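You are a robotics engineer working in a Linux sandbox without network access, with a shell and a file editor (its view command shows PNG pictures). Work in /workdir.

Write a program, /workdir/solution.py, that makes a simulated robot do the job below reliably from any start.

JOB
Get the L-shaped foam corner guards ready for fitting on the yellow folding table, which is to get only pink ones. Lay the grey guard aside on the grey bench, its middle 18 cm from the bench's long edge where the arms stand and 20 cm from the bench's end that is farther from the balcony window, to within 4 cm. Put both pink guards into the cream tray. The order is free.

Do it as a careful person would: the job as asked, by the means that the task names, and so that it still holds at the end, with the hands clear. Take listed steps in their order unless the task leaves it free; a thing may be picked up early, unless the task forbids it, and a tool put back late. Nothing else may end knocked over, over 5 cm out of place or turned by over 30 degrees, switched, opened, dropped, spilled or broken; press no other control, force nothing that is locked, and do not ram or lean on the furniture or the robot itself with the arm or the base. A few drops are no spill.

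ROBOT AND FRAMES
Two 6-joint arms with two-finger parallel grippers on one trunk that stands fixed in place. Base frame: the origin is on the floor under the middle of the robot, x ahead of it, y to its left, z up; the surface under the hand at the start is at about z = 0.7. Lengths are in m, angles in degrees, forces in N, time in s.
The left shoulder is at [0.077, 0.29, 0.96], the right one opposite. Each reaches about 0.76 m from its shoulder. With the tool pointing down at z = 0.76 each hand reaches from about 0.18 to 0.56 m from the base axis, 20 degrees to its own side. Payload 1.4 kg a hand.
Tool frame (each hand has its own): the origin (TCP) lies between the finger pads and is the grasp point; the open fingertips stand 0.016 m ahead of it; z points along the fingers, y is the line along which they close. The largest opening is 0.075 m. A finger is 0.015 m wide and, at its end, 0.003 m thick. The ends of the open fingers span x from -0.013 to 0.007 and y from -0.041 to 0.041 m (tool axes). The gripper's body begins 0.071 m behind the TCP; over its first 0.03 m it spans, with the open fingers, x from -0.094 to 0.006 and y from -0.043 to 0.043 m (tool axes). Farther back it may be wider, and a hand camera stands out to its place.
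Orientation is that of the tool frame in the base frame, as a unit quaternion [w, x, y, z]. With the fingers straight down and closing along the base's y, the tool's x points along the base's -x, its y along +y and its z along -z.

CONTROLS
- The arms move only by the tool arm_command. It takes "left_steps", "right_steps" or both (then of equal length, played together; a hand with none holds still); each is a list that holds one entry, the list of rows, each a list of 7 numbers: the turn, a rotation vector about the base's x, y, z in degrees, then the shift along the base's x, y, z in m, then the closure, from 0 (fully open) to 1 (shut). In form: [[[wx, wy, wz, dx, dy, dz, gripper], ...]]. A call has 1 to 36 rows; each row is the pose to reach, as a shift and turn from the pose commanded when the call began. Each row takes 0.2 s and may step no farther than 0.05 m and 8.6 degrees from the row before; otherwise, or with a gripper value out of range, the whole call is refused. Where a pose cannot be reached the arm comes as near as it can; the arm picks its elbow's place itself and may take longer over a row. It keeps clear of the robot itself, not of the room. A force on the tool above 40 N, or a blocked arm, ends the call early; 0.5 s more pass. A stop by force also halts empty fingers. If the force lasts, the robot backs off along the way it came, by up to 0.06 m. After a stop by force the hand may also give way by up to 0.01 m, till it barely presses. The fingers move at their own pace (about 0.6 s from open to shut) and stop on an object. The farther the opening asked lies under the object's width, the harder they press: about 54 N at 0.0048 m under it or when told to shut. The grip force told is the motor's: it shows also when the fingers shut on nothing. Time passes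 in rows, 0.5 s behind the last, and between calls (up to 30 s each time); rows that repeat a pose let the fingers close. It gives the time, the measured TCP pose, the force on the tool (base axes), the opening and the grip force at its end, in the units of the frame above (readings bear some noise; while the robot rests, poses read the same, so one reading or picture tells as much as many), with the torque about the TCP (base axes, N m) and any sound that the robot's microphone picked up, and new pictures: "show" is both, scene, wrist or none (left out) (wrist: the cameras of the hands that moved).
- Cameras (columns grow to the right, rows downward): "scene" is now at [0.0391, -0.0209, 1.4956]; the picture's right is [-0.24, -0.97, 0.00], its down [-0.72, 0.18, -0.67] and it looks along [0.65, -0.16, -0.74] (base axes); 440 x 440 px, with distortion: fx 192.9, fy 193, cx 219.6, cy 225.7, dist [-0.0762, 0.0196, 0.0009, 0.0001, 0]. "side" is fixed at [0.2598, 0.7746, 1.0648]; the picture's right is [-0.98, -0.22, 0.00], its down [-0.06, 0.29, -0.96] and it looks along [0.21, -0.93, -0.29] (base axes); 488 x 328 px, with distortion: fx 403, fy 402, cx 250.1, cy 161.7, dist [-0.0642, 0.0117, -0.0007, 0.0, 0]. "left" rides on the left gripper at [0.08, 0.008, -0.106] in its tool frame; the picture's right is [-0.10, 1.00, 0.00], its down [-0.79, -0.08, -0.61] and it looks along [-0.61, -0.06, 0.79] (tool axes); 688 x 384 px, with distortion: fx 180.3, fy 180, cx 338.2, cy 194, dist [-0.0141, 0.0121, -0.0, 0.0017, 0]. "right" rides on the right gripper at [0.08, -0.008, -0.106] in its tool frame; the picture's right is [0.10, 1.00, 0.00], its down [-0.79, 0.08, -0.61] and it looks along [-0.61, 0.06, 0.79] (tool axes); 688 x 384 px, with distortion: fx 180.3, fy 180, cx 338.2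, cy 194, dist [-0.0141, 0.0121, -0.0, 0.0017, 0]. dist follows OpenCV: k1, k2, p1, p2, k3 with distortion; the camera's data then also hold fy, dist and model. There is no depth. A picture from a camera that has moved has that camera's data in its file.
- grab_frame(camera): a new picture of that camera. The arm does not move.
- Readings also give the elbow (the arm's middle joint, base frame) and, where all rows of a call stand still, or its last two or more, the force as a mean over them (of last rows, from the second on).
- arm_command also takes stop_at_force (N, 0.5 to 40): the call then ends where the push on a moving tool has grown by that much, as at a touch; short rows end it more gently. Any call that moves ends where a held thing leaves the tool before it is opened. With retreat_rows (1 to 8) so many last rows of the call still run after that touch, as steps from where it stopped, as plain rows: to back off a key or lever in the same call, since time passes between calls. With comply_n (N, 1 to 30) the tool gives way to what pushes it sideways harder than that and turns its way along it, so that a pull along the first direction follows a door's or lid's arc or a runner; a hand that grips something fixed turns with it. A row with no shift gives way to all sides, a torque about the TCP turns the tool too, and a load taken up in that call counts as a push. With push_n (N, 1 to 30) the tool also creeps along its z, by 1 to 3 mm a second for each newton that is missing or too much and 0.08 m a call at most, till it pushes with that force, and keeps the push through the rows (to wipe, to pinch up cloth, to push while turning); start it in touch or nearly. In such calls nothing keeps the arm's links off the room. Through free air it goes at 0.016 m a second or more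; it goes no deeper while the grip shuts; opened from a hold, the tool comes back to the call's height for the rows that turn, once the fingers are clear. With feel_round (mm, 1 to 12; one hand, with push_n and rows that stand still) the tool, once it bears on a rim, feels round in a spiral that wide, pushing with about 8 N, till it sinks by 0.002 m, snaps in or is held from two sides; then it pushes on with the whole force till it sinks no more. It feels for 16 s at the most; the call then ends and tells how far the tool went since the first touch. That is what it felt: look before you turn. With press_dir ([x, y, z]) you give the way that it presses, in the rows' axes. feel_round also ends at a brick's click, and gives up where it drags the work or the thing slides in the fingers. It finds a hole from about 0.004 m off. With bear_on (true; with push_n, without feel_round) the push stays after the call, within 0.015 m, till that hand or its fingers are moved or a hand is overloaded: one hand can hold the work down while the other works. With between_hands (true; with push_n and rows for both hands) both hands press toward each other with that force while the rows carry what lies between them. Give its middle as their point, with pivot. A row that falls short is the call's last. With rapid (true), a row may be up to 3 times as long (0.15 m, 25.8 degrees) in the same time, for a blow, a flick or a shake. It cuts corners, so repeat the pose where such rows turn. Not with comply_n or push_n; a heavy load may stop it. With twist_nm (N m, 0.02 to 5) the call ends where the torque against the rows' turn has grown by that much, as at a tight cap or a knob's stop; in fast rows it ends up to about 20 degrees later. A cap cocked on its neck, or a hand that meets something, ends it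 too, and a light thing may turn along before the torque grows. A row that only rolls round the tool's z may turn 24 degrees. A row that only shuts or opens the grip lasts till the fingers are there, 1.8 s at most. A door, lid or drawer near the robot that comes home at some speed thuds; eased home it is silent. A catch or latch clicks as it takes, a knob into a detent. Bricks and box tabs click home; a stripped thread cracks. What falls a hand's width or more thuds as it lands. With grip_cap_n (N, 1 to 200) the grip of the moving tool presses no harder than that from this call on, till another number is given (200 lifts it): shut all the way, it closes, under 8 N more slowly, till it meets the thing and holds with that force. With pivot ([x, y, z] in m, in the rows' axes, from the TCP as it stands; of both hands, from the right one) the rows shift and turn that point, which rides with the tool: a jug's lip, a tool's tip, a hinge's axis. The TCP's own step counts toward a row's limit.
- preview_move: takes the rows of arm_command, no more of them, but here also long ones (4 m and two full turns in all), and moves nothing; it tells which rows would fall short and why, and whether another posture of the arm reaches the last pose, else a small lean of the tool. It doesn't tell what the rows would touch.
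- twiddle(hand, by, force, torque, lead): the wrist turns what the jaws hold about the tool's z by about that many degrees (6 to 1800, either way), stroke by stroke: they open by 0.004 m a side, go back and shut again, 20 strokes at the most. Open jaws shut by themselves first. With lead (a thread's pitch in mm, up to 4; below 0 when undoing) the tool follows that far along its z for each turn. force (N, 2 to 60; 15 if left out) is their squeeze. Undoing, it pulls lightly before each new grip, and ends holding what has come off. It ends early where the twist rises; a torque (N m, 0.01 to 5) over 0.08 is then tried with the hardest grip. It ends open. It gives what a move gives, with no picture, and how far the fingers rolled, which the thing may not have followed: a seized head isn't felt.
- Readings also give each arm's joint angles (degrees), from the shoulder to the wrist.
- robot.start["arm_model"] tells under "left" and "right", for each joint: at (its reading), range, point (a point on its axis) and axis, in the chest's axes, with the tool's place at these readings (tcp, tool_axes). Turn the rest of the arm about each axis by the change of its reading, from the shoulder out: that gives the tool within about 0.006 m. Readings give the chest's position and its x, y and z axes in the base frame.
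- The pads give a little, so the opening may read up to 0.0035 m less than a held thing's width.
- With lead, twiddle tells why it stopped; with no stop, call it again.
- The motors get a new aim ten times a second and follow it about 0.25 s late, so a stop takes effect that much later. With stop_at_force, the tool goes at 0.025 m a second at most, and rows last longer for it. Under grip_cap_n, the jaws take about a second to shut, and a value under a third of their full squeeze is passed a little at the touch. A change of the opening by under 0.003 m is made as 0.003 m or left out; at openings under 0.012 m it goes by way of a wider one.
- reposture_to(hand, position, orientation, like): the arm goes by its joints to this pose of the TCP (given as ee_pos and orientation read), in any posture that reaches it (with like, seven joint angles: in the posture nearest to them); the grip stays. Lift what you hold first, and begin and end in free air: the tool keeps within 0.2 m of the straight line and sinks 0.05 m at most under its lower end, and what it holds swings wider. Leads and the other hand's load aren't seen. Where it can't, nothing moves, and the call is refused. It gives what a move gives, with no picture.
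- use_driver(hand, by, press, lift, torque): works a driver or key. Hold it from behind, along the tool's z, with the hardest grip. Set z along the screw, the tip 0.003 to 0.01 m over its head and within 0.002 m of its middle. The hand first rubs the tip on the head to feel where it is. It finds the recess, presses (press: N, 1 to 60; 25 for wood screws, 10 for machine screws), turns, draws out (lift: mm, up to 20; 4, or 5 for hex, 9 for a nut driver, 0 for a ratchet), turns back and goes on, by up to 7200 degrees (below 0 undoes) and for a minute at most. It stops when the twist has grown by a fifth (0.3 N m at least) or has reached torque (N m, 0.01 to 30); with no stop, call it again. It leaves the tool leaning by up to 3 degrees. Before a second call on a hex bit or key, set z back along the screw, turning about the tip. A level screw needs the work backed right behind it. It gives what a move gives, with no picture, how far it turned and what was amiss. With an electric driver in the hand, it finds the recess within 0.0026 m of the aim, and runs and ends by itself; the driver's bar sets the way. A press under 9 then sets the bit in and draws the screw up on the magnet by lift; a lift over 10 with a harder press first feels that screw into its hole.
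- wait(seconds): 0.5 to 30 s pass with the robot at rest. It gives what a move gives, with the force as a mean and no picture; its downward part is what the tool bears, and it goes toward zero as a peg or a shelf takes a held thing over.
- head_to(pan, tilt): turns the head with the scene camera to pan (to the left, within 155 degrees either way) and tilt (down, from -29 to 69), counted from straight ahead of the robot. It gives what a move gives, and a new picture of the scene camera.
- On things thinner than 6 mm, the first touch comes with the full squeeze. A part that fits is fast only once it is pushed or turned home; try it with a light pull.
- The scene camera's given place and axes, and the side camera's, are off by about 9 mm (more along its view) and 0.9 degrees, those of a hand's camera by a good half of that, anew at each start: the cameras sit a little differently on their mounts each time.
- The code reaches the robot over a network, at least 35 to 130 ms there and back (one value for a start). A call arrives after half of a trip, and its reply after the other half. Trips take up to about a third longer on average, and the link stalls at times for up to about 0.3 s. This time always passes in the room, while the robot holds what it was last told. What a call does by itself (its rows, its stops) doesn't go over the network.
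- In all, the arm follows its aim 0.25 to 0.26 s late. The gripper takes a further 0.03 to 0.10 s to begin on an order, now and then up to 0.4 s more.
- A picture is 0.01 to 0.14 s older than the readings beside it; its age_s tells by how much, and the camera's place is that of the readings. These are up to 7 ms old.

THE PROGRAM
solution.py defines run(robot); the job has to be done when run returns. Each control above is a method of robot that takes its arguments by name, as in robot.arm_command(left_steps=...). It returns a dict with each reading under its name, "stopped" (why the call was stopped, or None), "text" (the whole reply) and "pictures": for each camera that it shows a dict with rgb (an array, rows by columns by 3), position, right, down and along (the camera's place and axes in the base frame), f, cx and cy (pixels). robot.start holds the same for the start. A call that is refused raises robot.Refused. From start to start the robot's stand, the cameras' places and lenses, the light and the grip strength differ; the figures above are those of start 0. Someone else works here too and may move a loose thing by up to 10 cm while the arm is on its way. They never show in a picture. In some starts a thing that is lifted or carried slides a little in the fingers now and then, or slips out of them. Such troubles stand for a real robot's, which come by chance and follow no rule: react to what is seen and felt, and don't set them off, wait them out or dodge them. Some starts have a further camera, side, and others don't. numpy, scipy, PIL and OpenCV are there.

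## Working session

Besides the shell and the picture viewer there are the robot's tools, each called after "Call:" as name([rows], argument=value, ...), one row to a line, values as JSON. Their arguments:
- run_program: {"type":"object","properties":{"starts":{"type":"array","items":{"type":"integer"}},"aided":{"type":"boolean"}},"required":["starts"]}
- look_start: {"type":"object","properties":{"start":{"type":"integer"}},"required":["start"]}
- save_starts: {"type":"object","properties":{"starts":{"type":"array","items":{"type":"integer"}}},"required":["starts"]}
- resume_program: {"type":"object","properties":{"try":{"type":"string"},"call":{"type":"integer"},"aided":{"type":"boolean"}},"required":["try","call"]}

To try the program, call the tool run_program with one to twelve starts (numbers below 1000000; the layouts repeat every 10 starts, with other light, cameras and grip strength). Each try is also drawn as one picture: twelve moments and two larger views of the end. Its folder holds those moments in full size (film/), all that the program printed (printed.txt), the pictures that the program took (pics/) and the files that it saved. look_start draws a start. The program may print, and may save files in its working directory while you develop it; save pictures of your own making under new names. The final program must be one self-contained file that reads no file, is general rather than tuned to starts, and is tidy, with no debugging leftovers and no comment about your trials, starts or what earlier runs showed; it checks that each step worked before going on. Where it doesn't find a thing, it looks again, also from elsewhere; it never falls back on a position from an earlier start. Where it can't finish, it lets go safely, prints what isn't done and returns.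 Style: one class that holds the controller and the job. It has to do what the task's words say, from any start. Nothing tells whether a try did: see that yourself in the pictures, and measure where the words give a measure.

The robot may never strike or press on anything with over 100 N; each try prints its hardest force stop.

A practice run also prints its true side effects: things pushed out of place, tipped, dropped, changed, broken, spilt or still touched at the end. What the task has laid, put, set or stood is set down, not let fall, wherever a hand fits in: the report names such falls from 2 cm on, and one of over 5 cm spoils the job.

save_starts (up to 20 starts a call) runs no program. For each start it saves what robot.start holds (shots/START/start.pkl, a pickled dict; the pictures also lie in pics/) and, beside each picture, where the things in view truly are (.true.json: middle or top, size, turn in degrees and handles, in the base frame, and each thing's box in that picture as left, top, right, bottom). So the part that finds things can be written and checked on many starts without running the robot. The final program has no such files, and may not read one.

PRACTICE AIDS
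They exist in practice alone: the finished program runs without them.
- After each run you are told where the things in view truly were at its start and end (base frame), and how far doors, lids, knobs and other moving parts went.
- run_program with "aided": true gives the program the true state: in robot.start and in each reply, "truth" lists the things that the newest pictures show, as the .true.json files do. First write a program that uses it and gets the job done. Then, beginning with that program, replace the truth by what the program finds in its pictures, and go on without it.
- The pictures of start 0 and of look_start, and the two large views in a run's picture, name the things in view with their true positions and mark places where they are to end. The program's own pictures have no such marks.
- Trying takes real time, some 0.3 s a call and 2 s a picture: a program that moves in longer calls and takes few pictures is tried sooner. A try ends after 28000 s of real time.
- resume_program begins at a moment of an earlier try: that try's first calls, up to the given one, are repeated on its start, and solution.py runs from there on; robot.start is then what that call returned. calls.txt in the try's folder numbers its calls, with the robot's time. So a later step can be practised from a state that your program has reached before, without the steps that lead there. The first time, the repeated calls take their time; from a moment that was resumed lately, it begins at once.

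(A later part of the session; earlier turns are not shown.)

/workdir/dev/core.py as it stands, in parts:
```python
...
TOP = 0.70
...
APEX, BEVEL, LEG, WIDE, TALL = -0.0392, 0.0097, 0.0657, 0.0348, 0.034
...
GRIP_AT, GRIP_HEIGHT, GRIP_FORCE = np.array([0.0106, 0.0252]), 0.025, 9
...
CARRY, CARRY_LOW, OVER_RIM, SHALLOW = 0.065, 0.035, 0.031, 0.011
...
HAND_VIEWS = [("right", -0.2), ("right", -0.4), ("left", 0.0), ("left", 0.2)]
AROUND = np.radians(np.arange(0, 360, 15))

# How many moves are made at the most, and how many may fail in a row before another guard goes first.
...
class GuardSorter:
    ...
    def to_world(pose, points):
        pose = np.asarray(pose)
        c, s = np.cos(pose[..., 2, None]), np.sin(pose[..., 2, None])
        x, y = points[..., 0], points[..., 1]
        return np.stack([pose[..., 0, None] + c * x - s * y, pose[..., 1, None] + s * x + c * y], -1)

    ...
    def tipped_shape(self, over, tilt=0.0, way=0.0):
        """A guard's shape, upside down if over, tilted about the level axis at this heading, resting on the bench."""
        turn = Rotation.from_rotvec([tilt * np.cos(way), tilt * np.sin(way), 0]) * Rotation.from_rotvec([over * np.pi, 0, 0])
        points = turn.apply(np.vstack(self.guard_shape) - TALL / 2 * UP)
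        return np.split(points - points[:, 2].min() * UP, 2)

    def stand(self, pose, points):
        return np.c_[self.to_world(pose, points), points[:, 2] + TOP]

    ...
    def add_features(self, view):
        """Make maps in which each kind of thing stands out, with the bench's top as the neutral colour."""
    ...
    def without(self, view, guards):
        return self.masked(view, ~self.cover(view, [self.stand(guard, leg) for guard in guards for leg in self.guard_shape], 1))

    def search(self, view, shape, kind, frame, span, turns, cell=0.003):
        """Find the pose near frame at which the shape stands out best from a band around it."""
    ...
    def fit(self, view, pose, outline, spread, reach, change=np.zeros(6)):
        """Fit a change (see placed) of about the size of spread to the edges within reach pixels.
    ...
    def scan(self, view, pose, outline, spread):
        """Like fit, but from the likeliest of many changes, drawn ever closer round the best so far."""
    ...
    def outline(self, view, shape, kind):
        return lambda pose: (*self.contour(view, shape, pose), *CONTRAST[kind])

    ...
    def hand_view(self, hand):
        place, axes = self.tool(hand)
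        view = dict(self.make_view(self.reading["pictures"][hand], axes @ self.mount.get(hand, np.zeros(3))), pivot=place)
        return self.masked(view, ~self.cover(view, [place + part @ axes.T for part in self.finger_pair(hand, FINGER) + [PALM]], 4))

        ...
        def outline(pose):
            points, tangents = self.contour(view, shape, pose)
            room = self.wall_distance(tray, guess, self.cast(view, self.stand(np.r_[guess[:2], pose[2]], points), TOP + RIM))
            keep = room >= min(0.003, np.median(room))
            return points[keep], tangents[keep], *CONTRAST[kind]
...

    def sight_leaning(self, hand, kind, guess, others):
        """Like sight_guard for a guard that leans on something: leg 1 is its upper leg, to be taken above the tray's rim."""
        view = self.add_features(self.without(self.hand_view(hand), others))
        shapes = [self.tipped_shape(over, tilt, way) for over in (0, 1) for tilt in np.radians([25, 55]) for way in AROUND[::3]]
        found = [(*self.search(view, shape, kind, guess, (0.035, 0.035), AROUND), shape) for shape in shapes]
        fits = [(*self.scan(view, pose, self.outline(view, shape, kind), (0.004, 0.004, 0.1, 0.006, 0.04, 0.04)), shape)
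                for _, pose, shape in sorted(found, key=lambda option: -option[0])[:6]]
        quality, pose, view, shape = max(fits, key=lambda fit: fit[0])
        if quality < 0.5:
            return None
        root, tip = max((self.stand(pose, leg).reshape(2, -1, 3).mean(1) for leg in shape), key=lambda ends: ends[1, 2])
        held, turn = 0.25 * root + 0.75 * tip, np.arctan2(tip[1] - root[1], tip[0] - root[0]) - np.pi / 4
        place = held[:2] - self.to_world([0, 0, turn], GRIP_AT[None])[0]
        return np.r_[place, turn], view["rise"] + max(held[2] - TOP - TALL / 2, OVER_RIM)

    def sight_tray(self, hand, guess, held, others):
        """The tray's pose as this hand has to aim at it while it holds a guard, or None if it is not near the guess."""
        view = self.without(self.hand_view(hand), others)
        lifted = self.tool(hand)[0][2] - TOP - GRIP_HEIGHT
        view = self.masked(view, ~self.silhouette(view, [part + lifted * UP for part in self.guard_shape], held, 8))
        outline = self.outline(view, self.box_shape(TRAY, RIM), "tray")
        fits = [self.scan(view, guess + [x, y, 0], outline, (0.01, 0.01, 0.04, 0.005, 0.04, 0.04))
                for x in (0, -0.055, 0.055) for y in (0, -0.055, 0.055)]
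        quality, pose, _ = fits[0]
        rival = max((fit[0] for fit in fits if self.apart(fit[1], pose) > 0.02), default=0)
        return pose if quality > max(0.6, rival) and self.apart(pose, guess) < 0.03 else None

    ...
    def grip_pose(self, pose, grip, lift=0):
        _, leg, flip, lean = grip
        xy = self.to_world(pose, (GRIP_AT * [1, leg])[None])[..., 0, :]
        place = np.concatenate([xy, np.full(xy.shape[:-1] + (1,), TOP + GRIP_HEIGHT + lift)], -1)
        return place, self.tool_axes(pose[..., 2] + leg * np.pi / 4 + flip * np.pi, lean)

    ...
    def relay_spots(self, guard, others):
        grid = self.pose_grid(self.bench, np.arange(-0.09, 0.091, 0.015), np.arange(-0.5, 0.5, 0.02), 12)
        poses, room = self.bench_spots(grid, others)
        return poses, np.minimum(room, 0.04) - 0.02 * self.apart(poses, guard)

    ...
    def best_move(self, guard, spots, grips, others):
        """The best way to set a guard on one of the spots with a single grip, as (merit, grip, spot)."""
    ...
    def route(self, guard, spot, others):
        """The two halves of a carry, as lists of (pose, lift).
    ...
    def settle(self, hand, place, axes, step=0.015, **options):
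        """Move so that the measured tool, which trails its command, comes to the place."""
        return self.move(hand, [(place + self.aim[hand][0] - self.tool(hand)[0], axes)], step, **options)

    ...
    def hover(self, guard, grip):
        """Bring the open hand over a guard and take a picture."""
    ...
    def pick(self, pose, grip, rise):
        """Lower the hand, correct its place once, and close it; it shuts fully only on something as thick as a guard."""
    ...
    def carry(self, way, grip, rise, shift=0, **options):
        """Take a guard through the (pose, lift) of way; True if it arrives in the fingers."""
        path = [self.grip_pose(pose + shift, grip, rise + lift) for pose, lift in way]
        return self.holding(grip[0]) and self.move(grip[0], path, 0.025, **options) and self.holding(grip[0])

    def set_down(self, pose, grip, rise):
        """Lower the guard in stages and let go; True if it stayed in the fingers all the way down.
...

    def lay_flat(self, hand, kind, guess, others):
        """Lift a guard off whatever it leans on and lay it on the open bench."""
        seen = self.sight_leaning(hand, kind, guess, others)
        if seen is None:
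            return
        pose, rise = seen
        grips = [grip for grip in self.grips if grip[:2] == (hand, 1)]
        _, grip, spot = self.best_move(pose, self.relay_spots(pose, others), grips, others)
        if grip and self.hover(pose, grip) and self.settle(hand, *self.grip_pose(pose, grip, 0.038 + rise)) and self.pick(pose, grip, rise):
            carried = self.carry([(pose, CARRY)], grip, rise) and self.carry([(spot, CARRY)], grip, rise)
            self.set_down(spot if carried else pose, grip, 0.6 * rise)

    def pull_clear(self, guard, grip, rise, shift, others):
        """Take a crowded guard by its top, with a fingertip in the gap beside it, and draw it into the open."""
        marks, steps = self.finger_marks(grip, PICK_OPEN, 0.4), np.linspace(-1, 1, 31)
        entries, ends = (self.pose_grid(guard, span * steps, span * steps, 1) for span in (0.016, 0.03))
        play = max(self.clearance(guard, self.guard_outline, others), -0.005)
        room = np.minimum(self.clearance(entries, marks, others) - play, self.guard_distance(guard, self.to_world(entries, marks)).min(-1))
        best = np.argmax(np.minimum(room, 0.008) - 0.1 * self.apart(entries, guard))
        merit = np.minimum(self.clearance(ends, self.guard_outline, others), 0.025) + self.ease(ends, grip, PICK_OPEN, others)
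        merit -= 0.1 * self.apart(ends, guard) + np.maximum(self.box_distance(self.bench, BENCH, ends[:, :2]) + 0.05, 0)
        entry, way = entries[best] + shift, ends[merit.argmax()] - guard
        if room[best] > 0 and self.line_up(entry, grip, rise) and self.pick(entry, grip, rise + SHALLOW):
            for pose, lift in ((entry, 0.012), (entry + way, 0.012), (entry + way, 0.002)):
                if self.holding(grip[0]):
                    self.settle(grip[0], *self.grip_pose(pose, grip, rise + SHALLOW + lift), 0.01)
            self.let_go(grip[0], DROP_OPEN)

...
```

```bash
cd /workdir && ls runs | tail -30 && cat dev/t47.py && cat dev/brief.sh && cat dev/crop.py && sed -n 135,200p runs/050_start17342/calls.txt | cut -c1-160
```

```text
048_start70787
048_start70898
048_start70909
048_start71013
048_start71127
049_start810004
049_start820115
049_start830226
049_start840337
049_start850448
049_start860559
049_start870660
049_start880771
049_start890882
049_start900993
049_start910101
049_start920218
050_start12017
050_start13128
050_start15239
050_start17342
050_start19457
050_start3340
050_start4451
050_start5562
050_start6673
050_start7784
050_start8895
050_start9906
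051_start17342
import sys, pickle, types, time, numpy as np
sys.path.insert(0,'/workdir/dev')
from core import *
import cv2; cv2.setNumThreads(1)
from multiprocessing import Pool
start=pickle.load(open('/workdir/shots/0/start.pkl','rb'))
def cases(d):
    log=pickle.load(open(d+'/log.pkl','rb')); ev=pickle.load(open(d+'/events.pkl','rb'))
    for name,st,a,r in ev:
        if name=='sight_guard' and r is None:
            reading=log[st['n']][1]
            truth=[t for l in log[:st['n']+1] for t in l[1].get('truth',[]) if 'corner guard' in t['name'] and 'yaw' in t]
            t=min(truth[-3:],key=lambda t:np.hypot(*(np.array(t['centre'][:2])-a[2][:2])))
            yield st,a,reading,t
def fit(job):
    (st,a,reading,t),tilts=job
    s=GuardSorter(types.SimpleNamespace(start=start)); s.reading=reading
    s.bench,s.tray,s.mount=st['bench'],st['tray'],st['mount']
    hand,kind,guess,_,others=a[:5]
    view=s.add_features(s.without(s.hand_view(hand),others))
    keys=[(o,tl,w) for o in (0,1) for tl in tilts for w in range(0,360,45)]
    found=[(*s.search(view,s.tipped_shape(o,np.radians(tl),np.radians(w)),kind,guess,(0.035,0.035),AROUND),(o,tl,w)) for o,tl,w in keys]
    fits=[]
    for sc,pose,k in sorted(found,key=lambda o:-o[0])[:6]:
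        shape=s.tipped_shape(k[0],*np.radians(k[1:]))
        fits.append((*s.scan(view,pose,s.outline(view,shape,kind),(0.004,0.004,0.1,0.006,0.04,0.04)),shape,k,sc))
    q,pose,v,shape,k,sc=max(fits,key=lambda f:f[0])
    root,tip=max((s.stand(pose,leg).reshape(2,-1,3).mean(1) for leg in shape),key=lambda e:e[1,2])
    held=0.25*root+0.75*tip; head=np.degrees(np.arctan2(*(tip-root)[1::-1]))
    return f"{str(k):14s} s {sc:.2f} q {q:.2f} head-yaw {(head-t['yaw']-90+180)%360-180:5.0f} held {np.round((held-t['centre'])*1000)} rise {v['rise']*1000:3.0f}"
if __name__=='__main__':
    cs=list(cases(sys.argv[1])); sets=[eval(x) for x in sys.argv[2:]]
    with Pool(2) as p: out=p.map(fit,[(c,t) for c in cs for t in sets])
    for i,c in enumerate(cs): print(c[3]['tilt'],' | '.join(out[i*len(sets):(i+1)*len(sets)]))
#!/bin/bash
# brief.sh DIR FROM TO : condensed debug log
awk -v a=${2:-0} -v b=${3:-999} '/^ *[0-9]+ +[0-9.]+ /{n=$1} n>=a && n<=b' $1/debug.txt | grep -v -e "> scan" -e "> spot" -e "park/survey" | cut -c1-210
import pickle,sys,numpy as np,cv2
from PIL import Image
tiles=[]
for spec in sys.argv[1:]:
    run,calls=spec.split(':')
    log=pickle.load(open(f'runs/{run}/log.pkl','rb'))
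    for c in map(int,calls.split(',')):
        tag,r,_=log[c]
        for name,p in r['pictures'].items():
            rgb=p['rgb']
            if name=='scene': im=cv2.resize(rgb[150:290,130:330],(480,336),interpolation=cv2.INTER_CUBIC)
            else: im=cv2.resize(rgb[70:294,178:498],(480,336),interpolation=cv2.INTER_CUBIC)
            im=np.uint8(np.clip(im*1.4,0,255))
            cv2.putText(im,f'{run} {c}',(5,18),0,0.55,(255,255,0),1)
            tiles.append(im)
while len(tiles)%3: tiles.append(np.zeros_like(tiles[0]))
Image.fromarray(np.vstack([np.hstack(tiles[i:i+3]) for i in range(0,len(tiles),3)])).save('/tmp/a.png')
135 348.3 s arm_command
136 350.3 s arm_command
137 352.1 s arm_command
138 353.1 s arm_command
139 357.0 s arm_command
140 360.7 s arm_command
141 362.1 s arm_command
142 363.1 s arm_command
143 365.1 s arm_command
144 369.9 s arm_command
145 370.9 s head_to
146 377.5 s arm_command
147 378.6 s arm_command
148 383.9 s arm_command
149 385.1 s arm_command
150 386.3 s arm_command
151 387.7 s arm_command
152 388.7 s arm_command
153 393.0 s arm_command
154 394.6 s arm_command
155 395.7 s arm_command
156 396.9 s arm_command
157 398.7 s arm_command
158 399.7 s arm_command
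159 401.1 s arm_command
160 402.4 s arm_command
161 404.4 s arm_command
162 408.4 s arm_command
163 409.5 s head_to
164 417.6 s arm_command
165 418.8 s arm_command
166 427.8 s arm_command
167 428.9 s head_to
168 437.1 s arm_command
169 438.3 s arm_command
170 443.5 s arm_command
171 444.6 s arm_command
172 445.8 s arm_command
173 447.2 s arm_command
174 451.6 s arm_command
175 453.2 s arm_command
176 454.4 s arm_command
177 456.1 s arm_command
178 461.9 s arm_command
179 463.0 s head_to
180 469.6 s arm_command
181 470.8 s arm_command
182 475.9 s arm_command
183 477.1 s arm_command
184 478.3 s arm_command
185 479.6 s arm_command
186 480.6 s arm_command
187 484.5 s arm_command
188 485.9 s arm_command
189 487.4 s arm_command
190 488.6 s arm_command
191 491.1 s arm_command
192 492.4 s arm_command
193 493.6 s arm_command
194 495.6 s arm_command
195 499.6 s arm_command
196 500.6 s head_to
197 508.2 s arm_command
198 509.4 s arm_command
199 514.5 s arm_command
200 515.6 s arm_command
```

```bash
cd /workdir && ls runs/051_start17342 && grep -v "scan" runs/051_start17342/debug.txt | cut -c1-190 | head -150
```

```text
calls.txt
debug.txt
events.pkl
film
film.png
log.pkl
pics
printed.txt
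solution.py
  1  411.7 head_to {'pan': 90, 'tilt': 0}
      truth spare corner guard [0.498, -0.36, 0.717] 2.0 90
      truth corner guard [0.538, -0.097, 0.719] -41.0 90
      truth guard tray [0.497, -0.14, 0.717] 3.0 0
      truth corner guard [0.466, 0.048, 0.726] -27.0 132
  2  414.9 head_to {'pan': -90, 'tilt': 0}
      truth spare corner guard [0.498, -0.36, 0.717] 2.0 90
      truth corner guard [0.538, -0.097, 0.719] -41.0 90
      truth guard tray [0.497, -0.14, 0.717] 3.0 0
      truth corner guard [0.466, 0.048, 0.726] -27.0 132
      > find_window 1
  3  416.9 head_to {'pan': -8, 'tilt': 55}
      truth spare corner guard [0.498, -0.36, 0.717] 2.0 90
      truth corner guard [0.538, -0.097, 0.719] -41.0 90
      truth guard tray [0.497, -0.14, 0.717] 3.0 0
      truth corner guard [0.466, 0.048, 0.726] -27.0 132
      > spot tray (0.791, [0.5031 -0.1389 4.2])
      > spot pink (0.704, [0.4819 0.0499 318.0])
      > spot pink (0.611, [0.5489 -0.0946 135.6])
      > spot grey in tray (0.264, [0.5175 -0.2226 151.1])
      > spot grey (0.706, [0.5058 -0.3585 1.5])
      > survey bench [0.4720 0.0555 -0.3] tray [0.5031 -0.1389 4.2] grey [0.5058 -0.3585 1.5] pinks ([0.4819 0.0499 318.0], [0.5489 -0.0946 135.6]) offset [0. 0. 0.]
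      > next_move (pink, [0.4819 0.0499 318.0], (right, -1, 1, 25), [0.4853 -0.1703 304.2])
  4  423.3 calibrate/transfer    right  [ 0.4209 -0.1011  0.8999] [-3.7, -2.9, -1.3] 0.0663 0.1 
      > calibrate [-4.1  4.9  4.1]
  5  427.0 hover/transfer        right  [ 0.4367 -0.011   0.8467] [-5.0, -4.1, 0.2] 0.0663 0.1 
  6  428.1 hover/transfer        right  [0.4581 0.0071 0.8068] [-4.9, -5.0, 0.2] 0.0663 0.1 
      > sight_guard guess [0.4819 0.0499 318.0] -> None
      > transfer slipped False
  7  434.2 park/survey           right  [ 0.2214 -0.5479  0.9484] [-1.1, 5.9, -2.5] 0.0663 0.1 
  8  435.2 head_to {'pan': -8, 'tilt': 55}
      truth spare corner guard [0.498, -0.36, 0.717] 2.0 90
      truth corner guard [0.538, -0.097, 0.719] -41.0 90
      truth guard tray [0.497, -0.14, 0.717] 3.0 0
      truth corner guard [0.466, 0.048, 0.726] -27.0 132
      > spot tray (0.796, [0.5028 -0.1385 2.7])
      > spot pink (0.701, [0.4781 0.0499 317.4])
      > spot pink (0.607, [0.5480 -0.0945 135.2])
      > spot grey in tray (0.255, [0.4411 -0.0646 267.8])
      > spot grey (0.704, [0.5043 -0.3570 2.1])
      > survey bench [0.4716 0.0551 -0.3] tray [0.5028 -0.1385 2.7] grey [0.5043 -0.3570 2.1] pinks ([0.4781 0.0499 317.4], [0.5480 -0.0945 135.2]) offset [0. 0. 0.]
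      > next_move (pink, [0.4781 0.0499 317.4], (right, -1, 1, 25), [0.4842 -0.1694 302.7])
  9  443.6 hover/transfer        right  [ 0.4331 -0.0106  0.8485] [-3.8, -2.5, 0.2] 0.0663 0.1 
 10  444.8 hover/transfer        right  [0.4543 0.0067 0.8079] [-7.2, -5.3, 1.1] 0.0663 0.0 
      > sight_guard guess [0.4781 0.0499 317.4] -> None
      > sight_leaning guess [0.4781 0.0499 317.4] -> ([0.4618 0.0592 -59.4], 0.023)
 11  452.7 hover/lay_flat        right  [0.4529 0.0288 0.847 ] [-4.6, -4.4, -0.3] 0.0663 0.0 
 12  453.9 hover/lay_flat        right  [0.4741 0.0485 0.809 ] [-5.7, -5.3, -0.1] 0.0663 0.1 
 13  455.3 lay_flat/transfer     right  [0.49   0.0646 0.7863] [-3.4, -4.3, 1.2] 0.0663 0.1 
 14  456.6 pick/lay_flat         right  [0.494  0.0665 0.7571] [-1.9, -1.7, 2.2] 0.0663 0.1 
 15  457.6 pick/lay_flat         right  [0.4856 0.058  0.7392] [0.1, 0.9, 0.1] 0.0663 0.1 
      > pick False aim [0.4889 0.0629 0.7477]
      > transfer slipped False
 16  458.8 park/survey           right  [0.4801 0.053  0.7559] [2.6, 1.8, -3.0] 0.0663 0.2 
 17  460.6 park/survey           right  [0.4817 0.0544 0.7884] [1.5, 1.2, -1.6] 0.0663 0.1 
 18  464.6 park/survey           right  [ 0.2211 -0.5489  0.9478] [-1.7, 3.8, -1.8] 0.0663 0.0 
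 19  465.6 head_to {'pan': -8, 'tilt': 55}
      truth spare corner guard [0.498, -0.36, 0.717] 2.0 90
      truth corner guard [0.538, -0.097, 0.719] -41.0 90
      truth guard tray [0.497, -0.14, 0.717] 3.0 0
      truth corner guard [0.466, 0.048, 0.726] -27.0 132
      > spot tray (0.790, [0.5042 -0.1388 3.3])
      > spot pink (0.695, [0.4808 0.0496 320.3])
      > spot pink (0.608, [0.5419 -0.0941 140.8])
      > spot grey in tray (0.246, [0.5650 -0.2104 51.6])
      > spot grey (0.706, [0.5055 -0.3584 1.6])
      > survey bench [0.4715 0.0538 -0.3] tray [0.5042 -0.1388 3.3] grey [0.5055 -0.3584 1.6] pinks ([0.4808 0.0496 320.3], [0.5419 -0.0941 140.8]) offset [0. 0. 0.]
      > next_move (pink, [0.4808 0.0496 320.3], (right, 1, 0, 30), [0.4913 -0.1746 288.3])
 20  472.5 hover/transfer        right  [0.4685 0.03   0.8477] [-5.2, -5.4, -0.6] 0.0663 0.1 
 21  473.6 hover/transfer        right  [0.4886 0.0474 0.8073] [-8.6, -8.2, 0.7] 0.0663 0.0 
      > sight_guard guess [0.4808 0.0496 320.3] -> None
      > sight_leaning guess [0.4808 0.0496 320.3] -> ([0.4489 0.0484 -54.2], 0.032)
 22  479.1 hover/lay_flat        right  [0.4407 0.0215 0.8389] [6.7, 7.7, -1.3] 0.0663 0.1 
 23  480.2 hover/lay_flat        right  [0.4596 0.0397 0.8068] [-4.7, -5.3, 0.0] 0.0663 0.1 
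 24  481.4 lay_flat/transfer     right  [0.4775 0.0575 0.7969] [-5.6, -5.6, 0.6] 0.0663 0.1 
 25  482.8 pick/lay_flat         right  [0.4774 0.0561 0.7603] [-0.5, -0.2, 1.4] 0.0663 0.1 
 26  483.8 pick/lay_flat         right  [0.4743 0.053  0.7546] [0.4, 1.0, 1.0] 0.0663 0.0 
 27  487.7 set_gap/pick          right  [0.4747 0.0522 0.7543] [-5.6, -5.1, 1.2] 0.027 6.1 
      > pick True aim [0.4755 0.0546 0.7568]
 28  489.4 carry/lay_flat        right  [0.4747 0.0533 0.8135] [5.6, 7.3, -0.6] 0.0146 0.1 stopped in row 4 (right hand): the held thing left the tool; the commanded pose is now the measured
     TEXT ['stopped in row 4 (right hand): the held thing left the tool; the commanded pose is now the measured one']
 29  491.4 set_gap/let_go        right  [0.4751 0.0527 0.812 ] [0.3, 0.0, -0.1] 0.0459 0.0 
      > transfer slipped False
 30  495.4 park/survey           right  [ 0.2196 -0.5506  0.9482] [-1.7, 3.1, -1.9] 0.0459 0.1 
 31  496.4 head_to {'pan': -8, 'tilt': 55}
      truth spare corner guard [0.498, -0.36, 0.717] 2.0 90
      truth corner guard [0.538, -0.097, 0.719] -41.0 90
      truth guard tray [0.497, -0.14, 0.717] 3.0 0
      truth corner guard [0.442, 0.035, 0.726] -65.0 132
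      > spot tray (0.793, [0.5049 -0.1394 3.1])
      > spot pink (0.646, [0.4491 0.0423 294.0])
      > spot pink (0.606, [0.5476 -0.0933 138.9])
      > spot grey in tray (0.229, [0.5257 -0.2081 145.7])
      > spot grey (0.696, [0.5062 -0.3587 1.4])
      > survey bench [0.4723 0.0542 -0.3] tray [0.5049 -0.1394 3.1] grey [0.5062 -0.3587 1.4] pinks ([0.4491 0.0423 294.0], [0.5476 -0.0933 138.9]) offset [0. 0. 0.]
      > next_move (pink, [0.4491 0.0423 294.0], (right, 1, 0, 30), [0.4918 -0.1752 288.1])
 32  503.4 hover/transfer        right  [0.4356 0.0083 0.846 ] [-3.4, -5.1, -0.2] 0.066 0.0 
 33  504.5 hover/transfer        right  [0.4569 0.0282 0.8058] [-7.6, -8.8, 1.7] 0.066 0.1 
      > sight_guard guess [0.4491 0.0423 294.0] -> None
      > sight_leaning guess [0.4491 0.0423 294.0] -> ([0.4352 0.0418 -92.7], 0.030)
 34  510.5 hover/lay_flat        right  [ 0.421  -0.0019  0.8378] [4.6, 4.3, -0.8] 0.066 0.1 
 35  511.7 hover/lay_flat        right  [0.4428 0.0154 0.8072] [-5.1, -4.5, 0.5] 0.066 0.0 
 36  512.9 lay_flat/transfer     right  [0.4616 0.0312 0.7943] [-6.6, -6.2, 0.1] 0.066 0.0 
 37  514.3 pick/lay_flat         right  [0.4619 0.0316 0.7559] [4.4, 6.0, -0.4] 0.066 0.1 
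 38  518.5 set_gap/pick          right  [0.4588 0.0298 0.7486] [0.4, 0.7, 0.5] 0.0226 4.7 
      > pick True aim [0.4598 0.0301 0.7548]
 39  520.4 carry/lay_flat        right  [0.4572 0.028  0.8096] [3.2, 3.6, -1.6] 0.0205 5.0 
 40  522.2 carry/lay_flat        right  [0.4676 0.0358 0.8103] [4.8, 5.7, -0.3] 0.0205 5.2 
 41  523.4 set_down/lay_flat     right  [0.4739 0.0418 0.804 ] [-0.5, -1.5, 1.6] 0.0205 5.5 
 42  525.7 set_down/lay_flat     right  [0.4713 0.0387 0.7459] [-1.7, -1.7, 2.7] 0.0198 7.0 
 43  527.1 set_gap/let_go        right  [0.471  0.0386 0.745 ] [-2.3, -1.0, 2.7] 0.0456 0.0 
      > transfer slipped False
 44  528.3 park/survey           right  [0.4613 0.03   0.7556] [3.0, 3.2, -2.8] 0.0456 0.1 
 45  530.2 park/survey           right  [0.4624 0.0315 0.7874] [-0.5, -0.5, -1.7] 0.0657 0.1 
 46  534.4 park/survey           right  [ 0.2182 -0.5509  0.9473] [-3.4, 5.9, -3.2] 0.0657 0.1 
 47  535.5 head_to {'pan': -8, 'tilt': 55}
      truth spare corner guard [0.498, -0.36, 0.717] 2.0 90
      truth corner guard [0.538, -0.097, 0.719] -41.0 90
      truth guard tray [0.497, -0.14, 0.717] 3.0 0
      truth corner guard [0.449, 0.035, 0.726] -54.0 132
      > spot tray (0.792, [0.5038 -0.1386 2.7])
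      > spot pink (0.662, [0.4571 0.0402 302.2])
      > spot pink (0.607, [0.5474 -0.0930 139.7])
      > spot grey in tray (0.266, [0.4618 -0.2315 47.0])
      > spot grey (0.693, [0.5064 -0.3582 0.3])
      > survey bench [0.4721 0.0555 -0.3] tray [0.5038 -0.1386 2.7] grey [0.5064 -0.3582 0.3] pinks ([0.4571 0.0402 302.2], [0.5474 -0.0930 139.7]) offset [0. 0. 0.]
      > next_move (pink, [0.4571 0.0402 302.2], (right, -1, 1, 25), [0.4852 -0.1695 302.7])
 48  543.6 hover/transfer        right  [ 0.4017 -0.0173  0.8455] [-4.8, -1.9, -0.6] 0.0657 0.0 
 49  544.8 hover/transfer        right  [4.233e-01 4.000e-04 8.059e-01] [-4.3, -3.1, 1.2] 0.0657 0.0 
      > sight_guard guess [0.4571 0.0402 302.2] -> None
      > sight_leaning guess [0.4571 0.0402 302.2] -> ([0.4655 0.0563 -199.4], 0.026)
 50  551.6 hover/lay_flat        right  [ 0.407  -0.001   0.8338] [2.5, 2.9, -1.7] 0.0657 0.1 
 51  552.8 hover/lay_flat        right  [0.4298 0.0201 0.8052] [-4.0, -3.7, -0.1] 0.0657 0.0 
 52  553.9 lay_flat/transfer     right  [0.4489 0.0378 0.7913] [-5.9, -5.0, 1.1] 0.0657 0.0 
 53  555.3 pick/lay_flat         right  [0.4494 0.0378 0.7541] [2.2, 2.3, 1.3] 0.0657 0.0 
 54  560.2 set_gap/pick          right  [0.4483 0.0376 0.7512] [1.2, 0.2, -0.9] 0.0127 0.0 stopped in row 3 (right hand): the held thing left the tool; the commanded pose is now the measured
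     TEXT ['stopped in row 3 (right hand): the held thing left the tool; the commanded pose is now the measured one']
 55  561.8 set_gap/let_go        right  [0.4479 0.0387 0.7512] [-0.5, -0.2, -0.2] 0.0654 0.0 
      > pick False aim [0.4471 0.0361 0.7513]
      > transfer slipped False
 56  562.8 park/survey           right  [0.443  0.0338 0.7564] [0.2, -0.2, -3.0] 0.0654 0.0 
 57  564.6 park/survey           right  [0.445  0.0349 0.7898] [-1.3, -0.8, -2.0] 0.0654 0.0 
 58  568.5 park/survey           right  [ 0.2182 -0.5494  0.9493] [-1.6, 3.8, -1.2] 0.0654 0.0 
 59  569.6 head_to {'pan': -8, 'tilt': 55}
      truth spare corner guard [0.498, -0.36, 0.717] 2.0 90
      truth corner guard [0.538, -0.097, 0.719] -41.0 90
      truth guard tray [0.497, -0.14, 0.717] 3.0 0
      truth corner guard [0.45, 0.02, 0.726] -76.0 132
      > spot tray (0.794, [0.5060 -0.1392 3.0])
      > spot pink (0.615, [0.4604 0.0280 283.0])
```

```bash
cd /workdir && python - <<'E'
s=open('dev/core.py').read()
old=s[s.index('    def sight_leaning('):s.index('    def sight_tray(')]
new='''    def sight_leaning(self, hand, kind, guess, others):
        """Like sight_guard for a guard that is tilted, and how far its upper leg, which counts as leg 1, is raised.

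        That leg is to be taken above the tray's rim.
        """
        view = self.add_features(self.without(self.hand_view(hand), others))
        shapes = [self.tipped_shape(over, tilt, way) for over in (0, 1) for tilt in TILTS for way in AROUND[::3]]
        found = [(*self.search(view, shape, kind, guess, (0.035, 0.035), AROUND), shape) for shape in shapes]
        fits = [(*self.scan(view, pose, self.outline(view, shape, kind), (0.004, 0.004, 0.1, 0.006, 0.04, 0.04)), shape)
                for _, pose, shape in sorted(found, key=lambda option: -option[0])[:6]]
        quality, pose, view, shape = max(fits, key=lambda fit: fit[0])
        if quality < 0.5:
            return None
        root, tip = max((self.stand(pose, leg).reshape(2, -1, 3).mean(1) for leg in shape), key=lambda ends: ends[1, 2])
        held, turn = 0.25 * root + 0.75 * tip, np.arctan2(tip[1] - root[1], tip[0] - root[0]) - np.pi / 4
        place, raised = held[:2] - self.to_world([0, 0, turn], GRIP_AT[None])[0], held[2] - TOP - TALL / 2
        return np.r_[place, turn], view["rise"] + max(raised, OVER_RIM), raised

'''
s=s.replace(old,new)
s=s.replace('AROUND = np.radians(np.arange(0, 360, 15))\n','AROUND, TILTS = np.radians(np.arange(0, 360, 15)), np.radians([25, 48, 71])\n')
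old=s[s.index('    def lay_flat('):s.index('    def pull_clear(')]
new='''    def lay_flat(self, hand, kind, guess, others):
        """Lift a tilted guard by its upper leg, stand it on the open bench and draw that leg forward and down."""
        seen = self.sight_leaning(hand, kind, guess, others)
        if seen is None:
            return
        pose, rise, raised = seen
        grips = [grip for grip in self.grips if grip[:2] == (hand, 1)]
        _, grip, spot = self.best_move(pose, self.relay_spots(pose, others), grips, others)
        if grip and self.hover(pose, grip) and self.settle(hand, *self.grip_pose(pose, grip, 0.038 + rise)) and self.pick(pose, grip, rise):
            foot = np.r_[self.to_world(spot, np.full((1, 2), -raised))[0], spot[2]]
            up, over = self.route(pose, foot, others)
            carried = self.carry(up, grip, rise) and self.carry(over + [(foot, 0)], grip, rise)
            self.set_down(spot if carried else pose, grip, rise - raised * carried)

'''
s=s.replace(old,new)
open('dev/core.py','w').write(s)
E
cat dev/core.py dev/wrap.py > solution.py; python -c "import solution"
```

```text
(no output)
```

Call:
resume_program(try="runs/050_start17342", call=163, aided=true)

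```text
start 17342: the program ran to its end; ended at 592 s after 76 calls; force stops 0; side effects: none; picture: runs/052_start17342/film.png
truly, at the start (base frame, m): spare corner guard middle [0.512, -0.13, 0.719], turned -90.0 degrees; grey bench top [0.465, 0.055, 0.7], turned -90.0 degrees; corner guard middle [0.492, 0.07, 0.717], turned -90.0 degrees; guard tray middle [0.49, -0.13, 0.717], turned -90.0 degrees; corner guard middle [0.512, 0.23, 0.717], turned -90.0 degrees
truly, at the end (base frame, m): spare corner guard middle [0.498, -0.36, 0.717], turned -88.0 degrees; grey bench top [0.465, 0.055, 0.7], turned -90.0 degrees; corner guard middle [0.538, -0.097, 0.719], turned -131.0 degrees; guard tray middle [0.497, -0.14, 0.717], turned -87.0 degrees; corner guard middle [0.498, -0.173, 0.719], turned -165.0 degrees
Done: the grey guard lies aside and both pink guards are in the tray.
```

```bash
cd /workdir && dev/brief.sh runs/052_start17342 3 80 | grep -v -e "spare corner" -e "guard tray" -e "0.538, -0.097"
```

```text
  3  416.9 head_to {'pan': -8, 'tilt': 55}
      truth corner guard [0.466, 0.048, 0.726] -27.0 132
      > survey bench [0.4721 0.0562 -0.3] tray [0.5046 -0.1387 2.9] grey [0.5055 -0.3583 2.8] pinks ([0.4793 0.0513 315.3], [0.5349 -0.0948 141.5]) offset [0. 0. 0.]
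      > next_move (pink, [0.4793 0.0513 315.3], (right, -1, 1, 25), [0.4864 -0.1747 302.9])
  4  423.1 calibrate/transfer    right  [ 0.4213 -0.1013  0.8999] [-4.2, -3.2, -1.4] 0.0663 0.1 
      > calibrate [-3.9  4.8  3.8]
  5  426.9 hover/transfer        right  [ 0.4321 -0.009   0.8465] [-5.1, -4.3, 0.2] 0.0663 0.1 
  6  428.0 hover/transfer        right  [0.4539 0.0085 0.807 ] [-4.9, -4.9, 0.3] 0.0663 0.1 
      > sight_guard guess [0.4793 0.0513 315.3] -> None
      > transfer slipped False
  8  434.9 head_to {'pan': -8, 'tilt': 55}
      truth corner guard [0.466, 0.048, 0.726] -27.0 132
      > survey bench [0.4718 0.0553 -0.3] tray [0.5061 -0.1384 2.8] grey [0.5060 -0.3582 6.2] pinks ([0.4802 0.0506 318.4], [0.5496 -0.0938 141.3]) offset [0. 0. 0.]
      > next_move (pink, [0.4802 0.0506 318.4], (right, -1, 1, 25), [0.4929 -0.1741 287.8])
  9  443.4 hover/transfer        right  [ 0.4351 -0.0101  0.8479] [-5.3, -3.5, -0.1] 0.0663 0.1 
 10  444.6 hover/transfer        right  [0.4575 0.0077 0.8086] [-3.8, -3.0, 1.4] 0.0663 0.0 
      > sight_guard guess [0.4802 0.0506 318.4] -> None
      > sight_leaning guess [0.4802 0.0506 318.4] -> ([0.4462 0.0426 -55.8], 0.032, 0.036)
 11  453.7 hover/lay_flat        right  [0.4368 0.0142 0.8479] [-6.0, -6.2, -0.3] 0.0663 0.0 
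 12  454.9 hover/lay_flat        right  [0.4578 0.033  0.8087] [-4.2, -4.4, 0.2] 0.0663 0.1 
 13  456.1 lay_flat/transfer     right  [0.4745 0.0497 0.7953] [-6.6, -7.1, 1.1] 0.0663 0.1 
 14  457.5 pick/lay_flat         right  [0.4745 0.0502 0.7612] [-0.6, -1.2, 1.6] 0.0663 0.1 
 15  458.4 pick/lay_flat         right  [0.4718 0.047  0.7559] [0.3, 0.7, 0.7] 0.0663 0.2 
 16  462.4 set_gap/pick          right  [0.4719 0.047  0.7554] [-0.6, -0.7, 1.0] 0.0279 4.5 
      > pick True aim [0.473  0.048  0.7573]
 17  463.6 carry/lay_flat        right  [0.4705 0.0439 0.7813] [-3.3, -3.9, -2.1] 0.026 4.7 
 18  465.4 carry/lay_flat        right  [0.4246 0.0549 0.766 ] [0.9, 0.8, 1.9] 0.0248 5.5 
 19  467.1 set_down/lay_flat     right  [0.4682 0.041  0.7437] [3.1, 4.2, 1.0] 0.0217 8.1 
 20  468.3 set_down/lay_flat     right  [0.4782 0.039  0.7311] [-2.8, -2.6, 4.7] 0.0214 6.0 
 21  469.8 set_down/lay_flat     right  [0.4804 0.0366 0.73  ] [-2.0, -3.6, 15.0] 0.0229 5.2 
 22  471.1 set_gap/let_go        right  [0.4668 0.035  0.7153] [-4.4, -4.8, 3.7] 0.0459 0.2 
      > transfer slipped False
 26  479.8 head_to {'pan': -8, 'tilt': 55}
      truth corner guard [0.433, 0.033, 0.726] -32.0 132
      > survey bench [0.4719 0.0552 -0.3] tray [0.5044 -0.1383 3.1] grey [0.5059 -0.3580 4.1] pinks ([0.4440 0.0343 314.0], [0.5429 -0.0932 139.8]) offset [0. 0. 0.]
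      > next_move (pink, [0.4440 0.0343 314.0], (right, 1, 0, 25), [0.4913 -0.1741 288.1])
 27  486.7 hover/transfer        right  [0.4312 0.0112 0.848 ] [-1.9, -1.8, -1.4] 0.0657 0.0 
 28  487.9 hover/transfer        right  [0.452  0.0296 0.8075] [-4.0, -4.7, 0.4] 0.0657 0.0 
      > sight_guard guess [0.4440 0.0343 314.0] -> None
      > sight_leaning guess [0.4440 0.0343 314.0] -> ([0.4113 0.0340 -60.7], 0.034, 0.036)
 29  494.7 hover/lay_flat        right  [0.4031 0.0037 0.8397] [5.5, 5.1, -0.4] 0.0657 0.0 
 30  495.9 hover/lay_flat        right  [0.4222 0.0219 0.807 ] [-3.2, -4.0, 1.2] 0.0657 0.1 
 31  497.1 lay_flat/transfer     right  [0.4401 0.0398 0.7989] [-5.3, -4.3, 0.4] 0.0657 0.0 
 32  498.5 pick/lay_flat         right  [0.4411 0.0392 0.7624] [-0.2, -0.3, 1.5] 0.0657 0.0 
 33  499.5 pick/lay_flat         right  [0.4367 0.0349 0.7561] [3.5, 2.9, -0.3] 0.0657 0.0 
 34  503.6 set_gap/pick          right  [0.4362 0.0348 0.7553] [2.5, 2.9, 0.1] 0.0267 4.1 
      > pick True aim [0.4385 0.0371 0.7591]
 35  505.4 carry/lay_flat        right  [0.435  0.0343 0.7827] [3.8, 2.5, -3.5] 0.0245 9.5 
 36  507.0 carry/lay_flat        right  [0.4088 0.0547 0.7657] [-0.1, 1.6, 1.2] 0.0239 5.4 
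 37  509.5 set_down/lay_flat     right  [0.4482 0.0402 0.7441] [-0.1, 0.4, -0.8] 0.0084 5.9 stopped in row 4 (right hand): the held thing left the tool; the commanded pose is now the measured one
     TEXT ['stopped in row 4 (right hand): the held thing left the tool; the commanded pose is now the measured one']
 38  510.9 set_gap/let_go        right  [0.4488 0.0405 0.7443] [2.0, 1.6, -0.8] 0.0465 0.0 
      > transfer slipped False
 42  519.1 head_to {'pan': -8, 'tilt': 55}
      truth corner guard [0.432, -0.007, 0.717] -77.0 90
      > survey bench [0.4721 0.0551 -0.3] tray [0.5049 -0.1391 3.6] grey [0.5050 -0.3582 3.0] pinks ([0.4396 -0.0062 284.5], [0.5368 -0.0949 141.5]) offset [0. 0. 0.]
      > next_move (pink, [0.4396 -0.0062 284.5], (right, 1, 0, 30), [0.4872 -0.1753 288.6])
 43  525.8 hover/transfer        right  [ 0.4255 -0.039   0.8469] [-5.9, -5.5, -0.1] 0.0663 0.0 
 44  526.9 hover/transfer        right  [ 0.4475 -0.0212  0.8075] [-3.8, -4.4, 1.4] 0.0663 0.0 
      > sight_guard guess [0.4396 -0.0062 284.5] -> ([0.4321 -0.0163 283.6], -0.003)
 45  529.0 close_in/transfer     right  [ 0.4587 -0.0214  0.7602] [-3.8, -2.9, 0.5] 0.0663 0.0 
      > sight_guard guess [0.4321 -0.0163 283.6] -> ([0.4332 -0.0143 283.1], -0.002)
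 46  531.1 line_up/pull_clear    right  [ 0.4593 -0.01    0.7913] [-0.6, -0.4, -1.8] 0.0663 0.0 
 47  532.1 line_up/pull_clear    right  [ 0.4602 -0.0069  0.7969] [-0.3, -0.6, -1.9] 0.0663 0.1 
 48  533.0 line_up/pull_clear    right  [ 0.464  -0.0026  0.7967] [0.0, -0.3, 0.9] 0.0663 0.1 
 49  534.2 line_up/pull_clear    right  [ 0.4603 -0.0064  0.7776] [-1.2, -1.1, 1.9] 0.0663 0.0 
 50  535.2 line_up/pull_clear    right  [ 0.4591 -0.0069  0.7651] [0.4, 0.6, 1.3] 0.0663 0.0 
 51  536.2 line_up/pull_clear    right  [ 0.4592 -0.0068  0.7584] [0.1, -0.6, 1.3] 0.0663 0.0 
      > line_up True aim [ 0.4596 -0.0069  0.7233]
 52  537.4 pick/pull_clear       right  [ 0.4601 -0.0064  0.734 ] [0.4, 0.5, 0.7] 0.0663 0.1 
 53  541.5 set_gap/pick          right  [ 0.4582 -0.0084  0.7306] [-2.7, -3.3, 1.5] 0.0276 4.3 
      > pick True aim [ 0.4596 -0.0069  0.7343]
 54  543.2 pull_clear/transfer   right  [ 0.4553 -0.0108  0.7343] [-0.9, -0.9, -2.2] 0.0254 5.0 
 55  544.6 pull_clear/transfer   right  [0.464  0.0144 0.7591] [-3.5, -3.5, 1.5] 0.0254 4.3 
 56  546.5 pull_clear/transfer   right  [0.4609 0.013  0.7369] [0.6, 1.0, 0.1] 0.0248 6.4 
 57  547.9 set_gap/let_go        right  [0.4607 0.0132 0.7368] [0.8, 0.4, 0.9] 0.0456 0.1 
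      > pull_clear [0.4396 -0.0062 283.1]
      > transfer slipped False
 61  555.9 head_to {'pan': -8, 'tilt': 55}
      truth corner guard [0.437, 0.02, 0.717] -77.0 90
      > survey bench [0.4646 0.0465 -0.3] tray [0.4968 -0.1486 2.5] grey [0.4989 -0.3676 1.9] pinks ([0.4382 0.0106 280.8], [0.5297 -0.1041 143.2]) offset [ -7. -10.   0.]
      > next_move (pink, [0.4382 0.0106 280.8], (right, -1, 1, 25), [0.4833 -0.1843 287.5])
 62  563.1 hover/transfer        right  [ 0.3769 -0.0392  0.8478] [-3.7, -2.9, -1.3] 0.0657 0.1 
 63  564.3 hover/transfer        right  [ 0.3991 -0.0202  0.807 ] [-4.9, -3.7, 0.5] 0.0657 0.1 
      > sight_guard guess [0.4382 0.0106 280.8] -> ([0.4342 0.0097 282.3], -0.004)
 64  566.3 close_in/transfer     right  [ 0.4133 -0.0056  0.7607] [0.6, 0.7, 0.9] 0.0657 0.0 
      > sight_guard guess [0.4342 0.0097 282.3] -> ([0.4352 0.0097 282.3], -0.002)
 65  568.1 pick/transfer         right  [ 0.4159 -0.003   0.7258] [-0.1, -0.5, 1.3] 0.0657 0.1 
 66  569.1 pick/transfer         right  [ 0.4107 -0.008   0.7208] [-1.7, -0.7, 1.9] 0.0657 0.1 
 67  573.0 set_gap/pick          right  [ 0.4102 -0.0079  0.7206] [3.4, 2.8, 0.5] 0.0279 0.8 
      > pick True aim [ 0.4129 -0.006   0.7229]
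 68  575.2 carry/transfer        right  [ 0.4123 -0.0258  0.7789] [0.4, -0.2, -2.7] 0.0239 7.2 
 69  577.6 carry/transfer        right  [ 0.4559 -0.2051  0.783 ] [-1.4, 0.6, -1.3] 0.0239 6.9 
      > sight_tray guess [0.4938 -0.1495 2.5] -> [0.4998 -0.1452 2.7]
 70  580.2 set_down/transfer     right  [ 0.4673 -0.1991  0.7648] [-6.5, -1.5, 1.9] 0.0239 6.8 
 71  581.6 set_down/transfer     right  [ 0.4712 -0.1972  0.7262] [-0.9, -0.4, 1.3] 0.0239 6.2 
 72  583.0 set_gap/let_go        right  [ 0.4713 -0.1971  0.7261] [1.0, -0.4, 1.5] 0.0459 0.0 
      > transfer slipped False
 76  592.0 head_to {'pan': -8, 'tilt': 55}
      truth corner guard [0.498, -0.173, 0.719] -75.0 90
      > survey bench [0.4612 0.0452 -0.3] tray [0.4931 -0.1497 3.4] grey [0.4952 -0.3699 6.1] pinks ([0.4954 -0.1864 285.2], [0.5247 -0.1060 141.8]) offset [-12. -11.   0.]
      > next_move None
```

```bash
cd /workdir && python dev/crop.py 052_start17342:10,12,26,28,30,44 && ls runs/052_start17342/film && grep -n "truth" -c runs/052_start17342/debug.txt && python - <<'E'
import pickle
log=pickle.load(open('/workdir/runs/052_start17342/log.pkl','rb'))
for i in (10,12,16,17,18,19,20,21,22,23,24,26,28,34,36,37,38,39):
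    r=log[i][1]
    print(i,[ (t['centre'],t.get('yaw'),t.get('tilt'),t.get('size')) for t in r.get('truth',[]) if t['name']=='corner guard' and t['centre'][1]>-0.05])
print([t for t in log[10][1]['truth'] if t['name']=='corner guard'])
E
```

```text
00_408s.png
01_409s.png
02_415s.png
03_417s.png
04_435s.png
05_458s.png
06_505s.png
07_519s.png
08_546s.png
09_556s.png
10_592s.png
11_592s.png
32
10 [([0.466, 0.048, 0.726], -117.0, 132, [0.093, 0.034, 0.066])]
12 [([0.466, 0.048, 0.726], -117.0, 132, [0.093, 0.034, 0.066])]
16 [([0.466, 0.045, 0.726], -122.0, 132, [0.093, 0.034, 0.066])]
17 [([0.464, 0.041, 0.752], -123.0, 133, [0.093, 0.034, 0.066])]
18 [([0.419, 0.053, 0.737], -127.0, 131, [0.093, 0.034, 0.066])]
19 [([0.444, 0.042, 0.729], -156.0, 129, [0.093, 0.034, 0.066])]
20 [([0.454, 0.038, 0.726], -154.0, 117, [0.093, 0.034, 0.066])]
21 [([0.456, 0.035, 0.727], -154.0, 119, [0.093, 0.034, 0.066])]
22 [([0.441, 0.032, 0.726], -135.0, 125, [0.093, 0.034, 0.066])]
23 [([0.434, 0.032, 0.727], -125.0, 131, [0.093, 0.034, 0.066])]
24 [([0.433, 0.033, 0.726], -123.0, 132, [0.093, 0.034, 0.066])]
26 [([0.433, 0.033, 0.726], -122.0, 132, [0.093, 0.034, 0.066])]
28 [([0.433, 0.033, 0.726], -122.0, 132, [0.093, 0.034, 0.066])]
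34 [([0.434, 0.032, 0.727], -128.0, 134, [0.093, 0.034, 0.066])]
36 [([0.407, 0.052, 0.737], -128.0, 133, [0.093, 0.034, 0.066])]
37 [([0.431, 0.04, 0.733], 167.0, 171, [0.093, 0.034, 0.066])]
38 [([0.43, 0.026, 0.733], -180.0, 151, [0.093, 0.034, 0.066])]
39 [([0.432, 0.021, 0.732], -176.0, 143, [0.093, 0.034, 0.066])]
[{'name': 'corner guard', 'centre': [0.538, -0.097, 0.719], 'size': [0.093, 0.034, 0.066], 'yaw': -131.0, 'tilt': 90, 'foot_top_z': [0.702, 0.736]}, {'name': 'corner guard', 'centre': [0.466, 0.048, 0.726], 'size': [0.093, 0.034, 0.066], 'yaw': -117.0, 'tilt': 132, 'foot_top_z': [0.668, 0.785]}]
```

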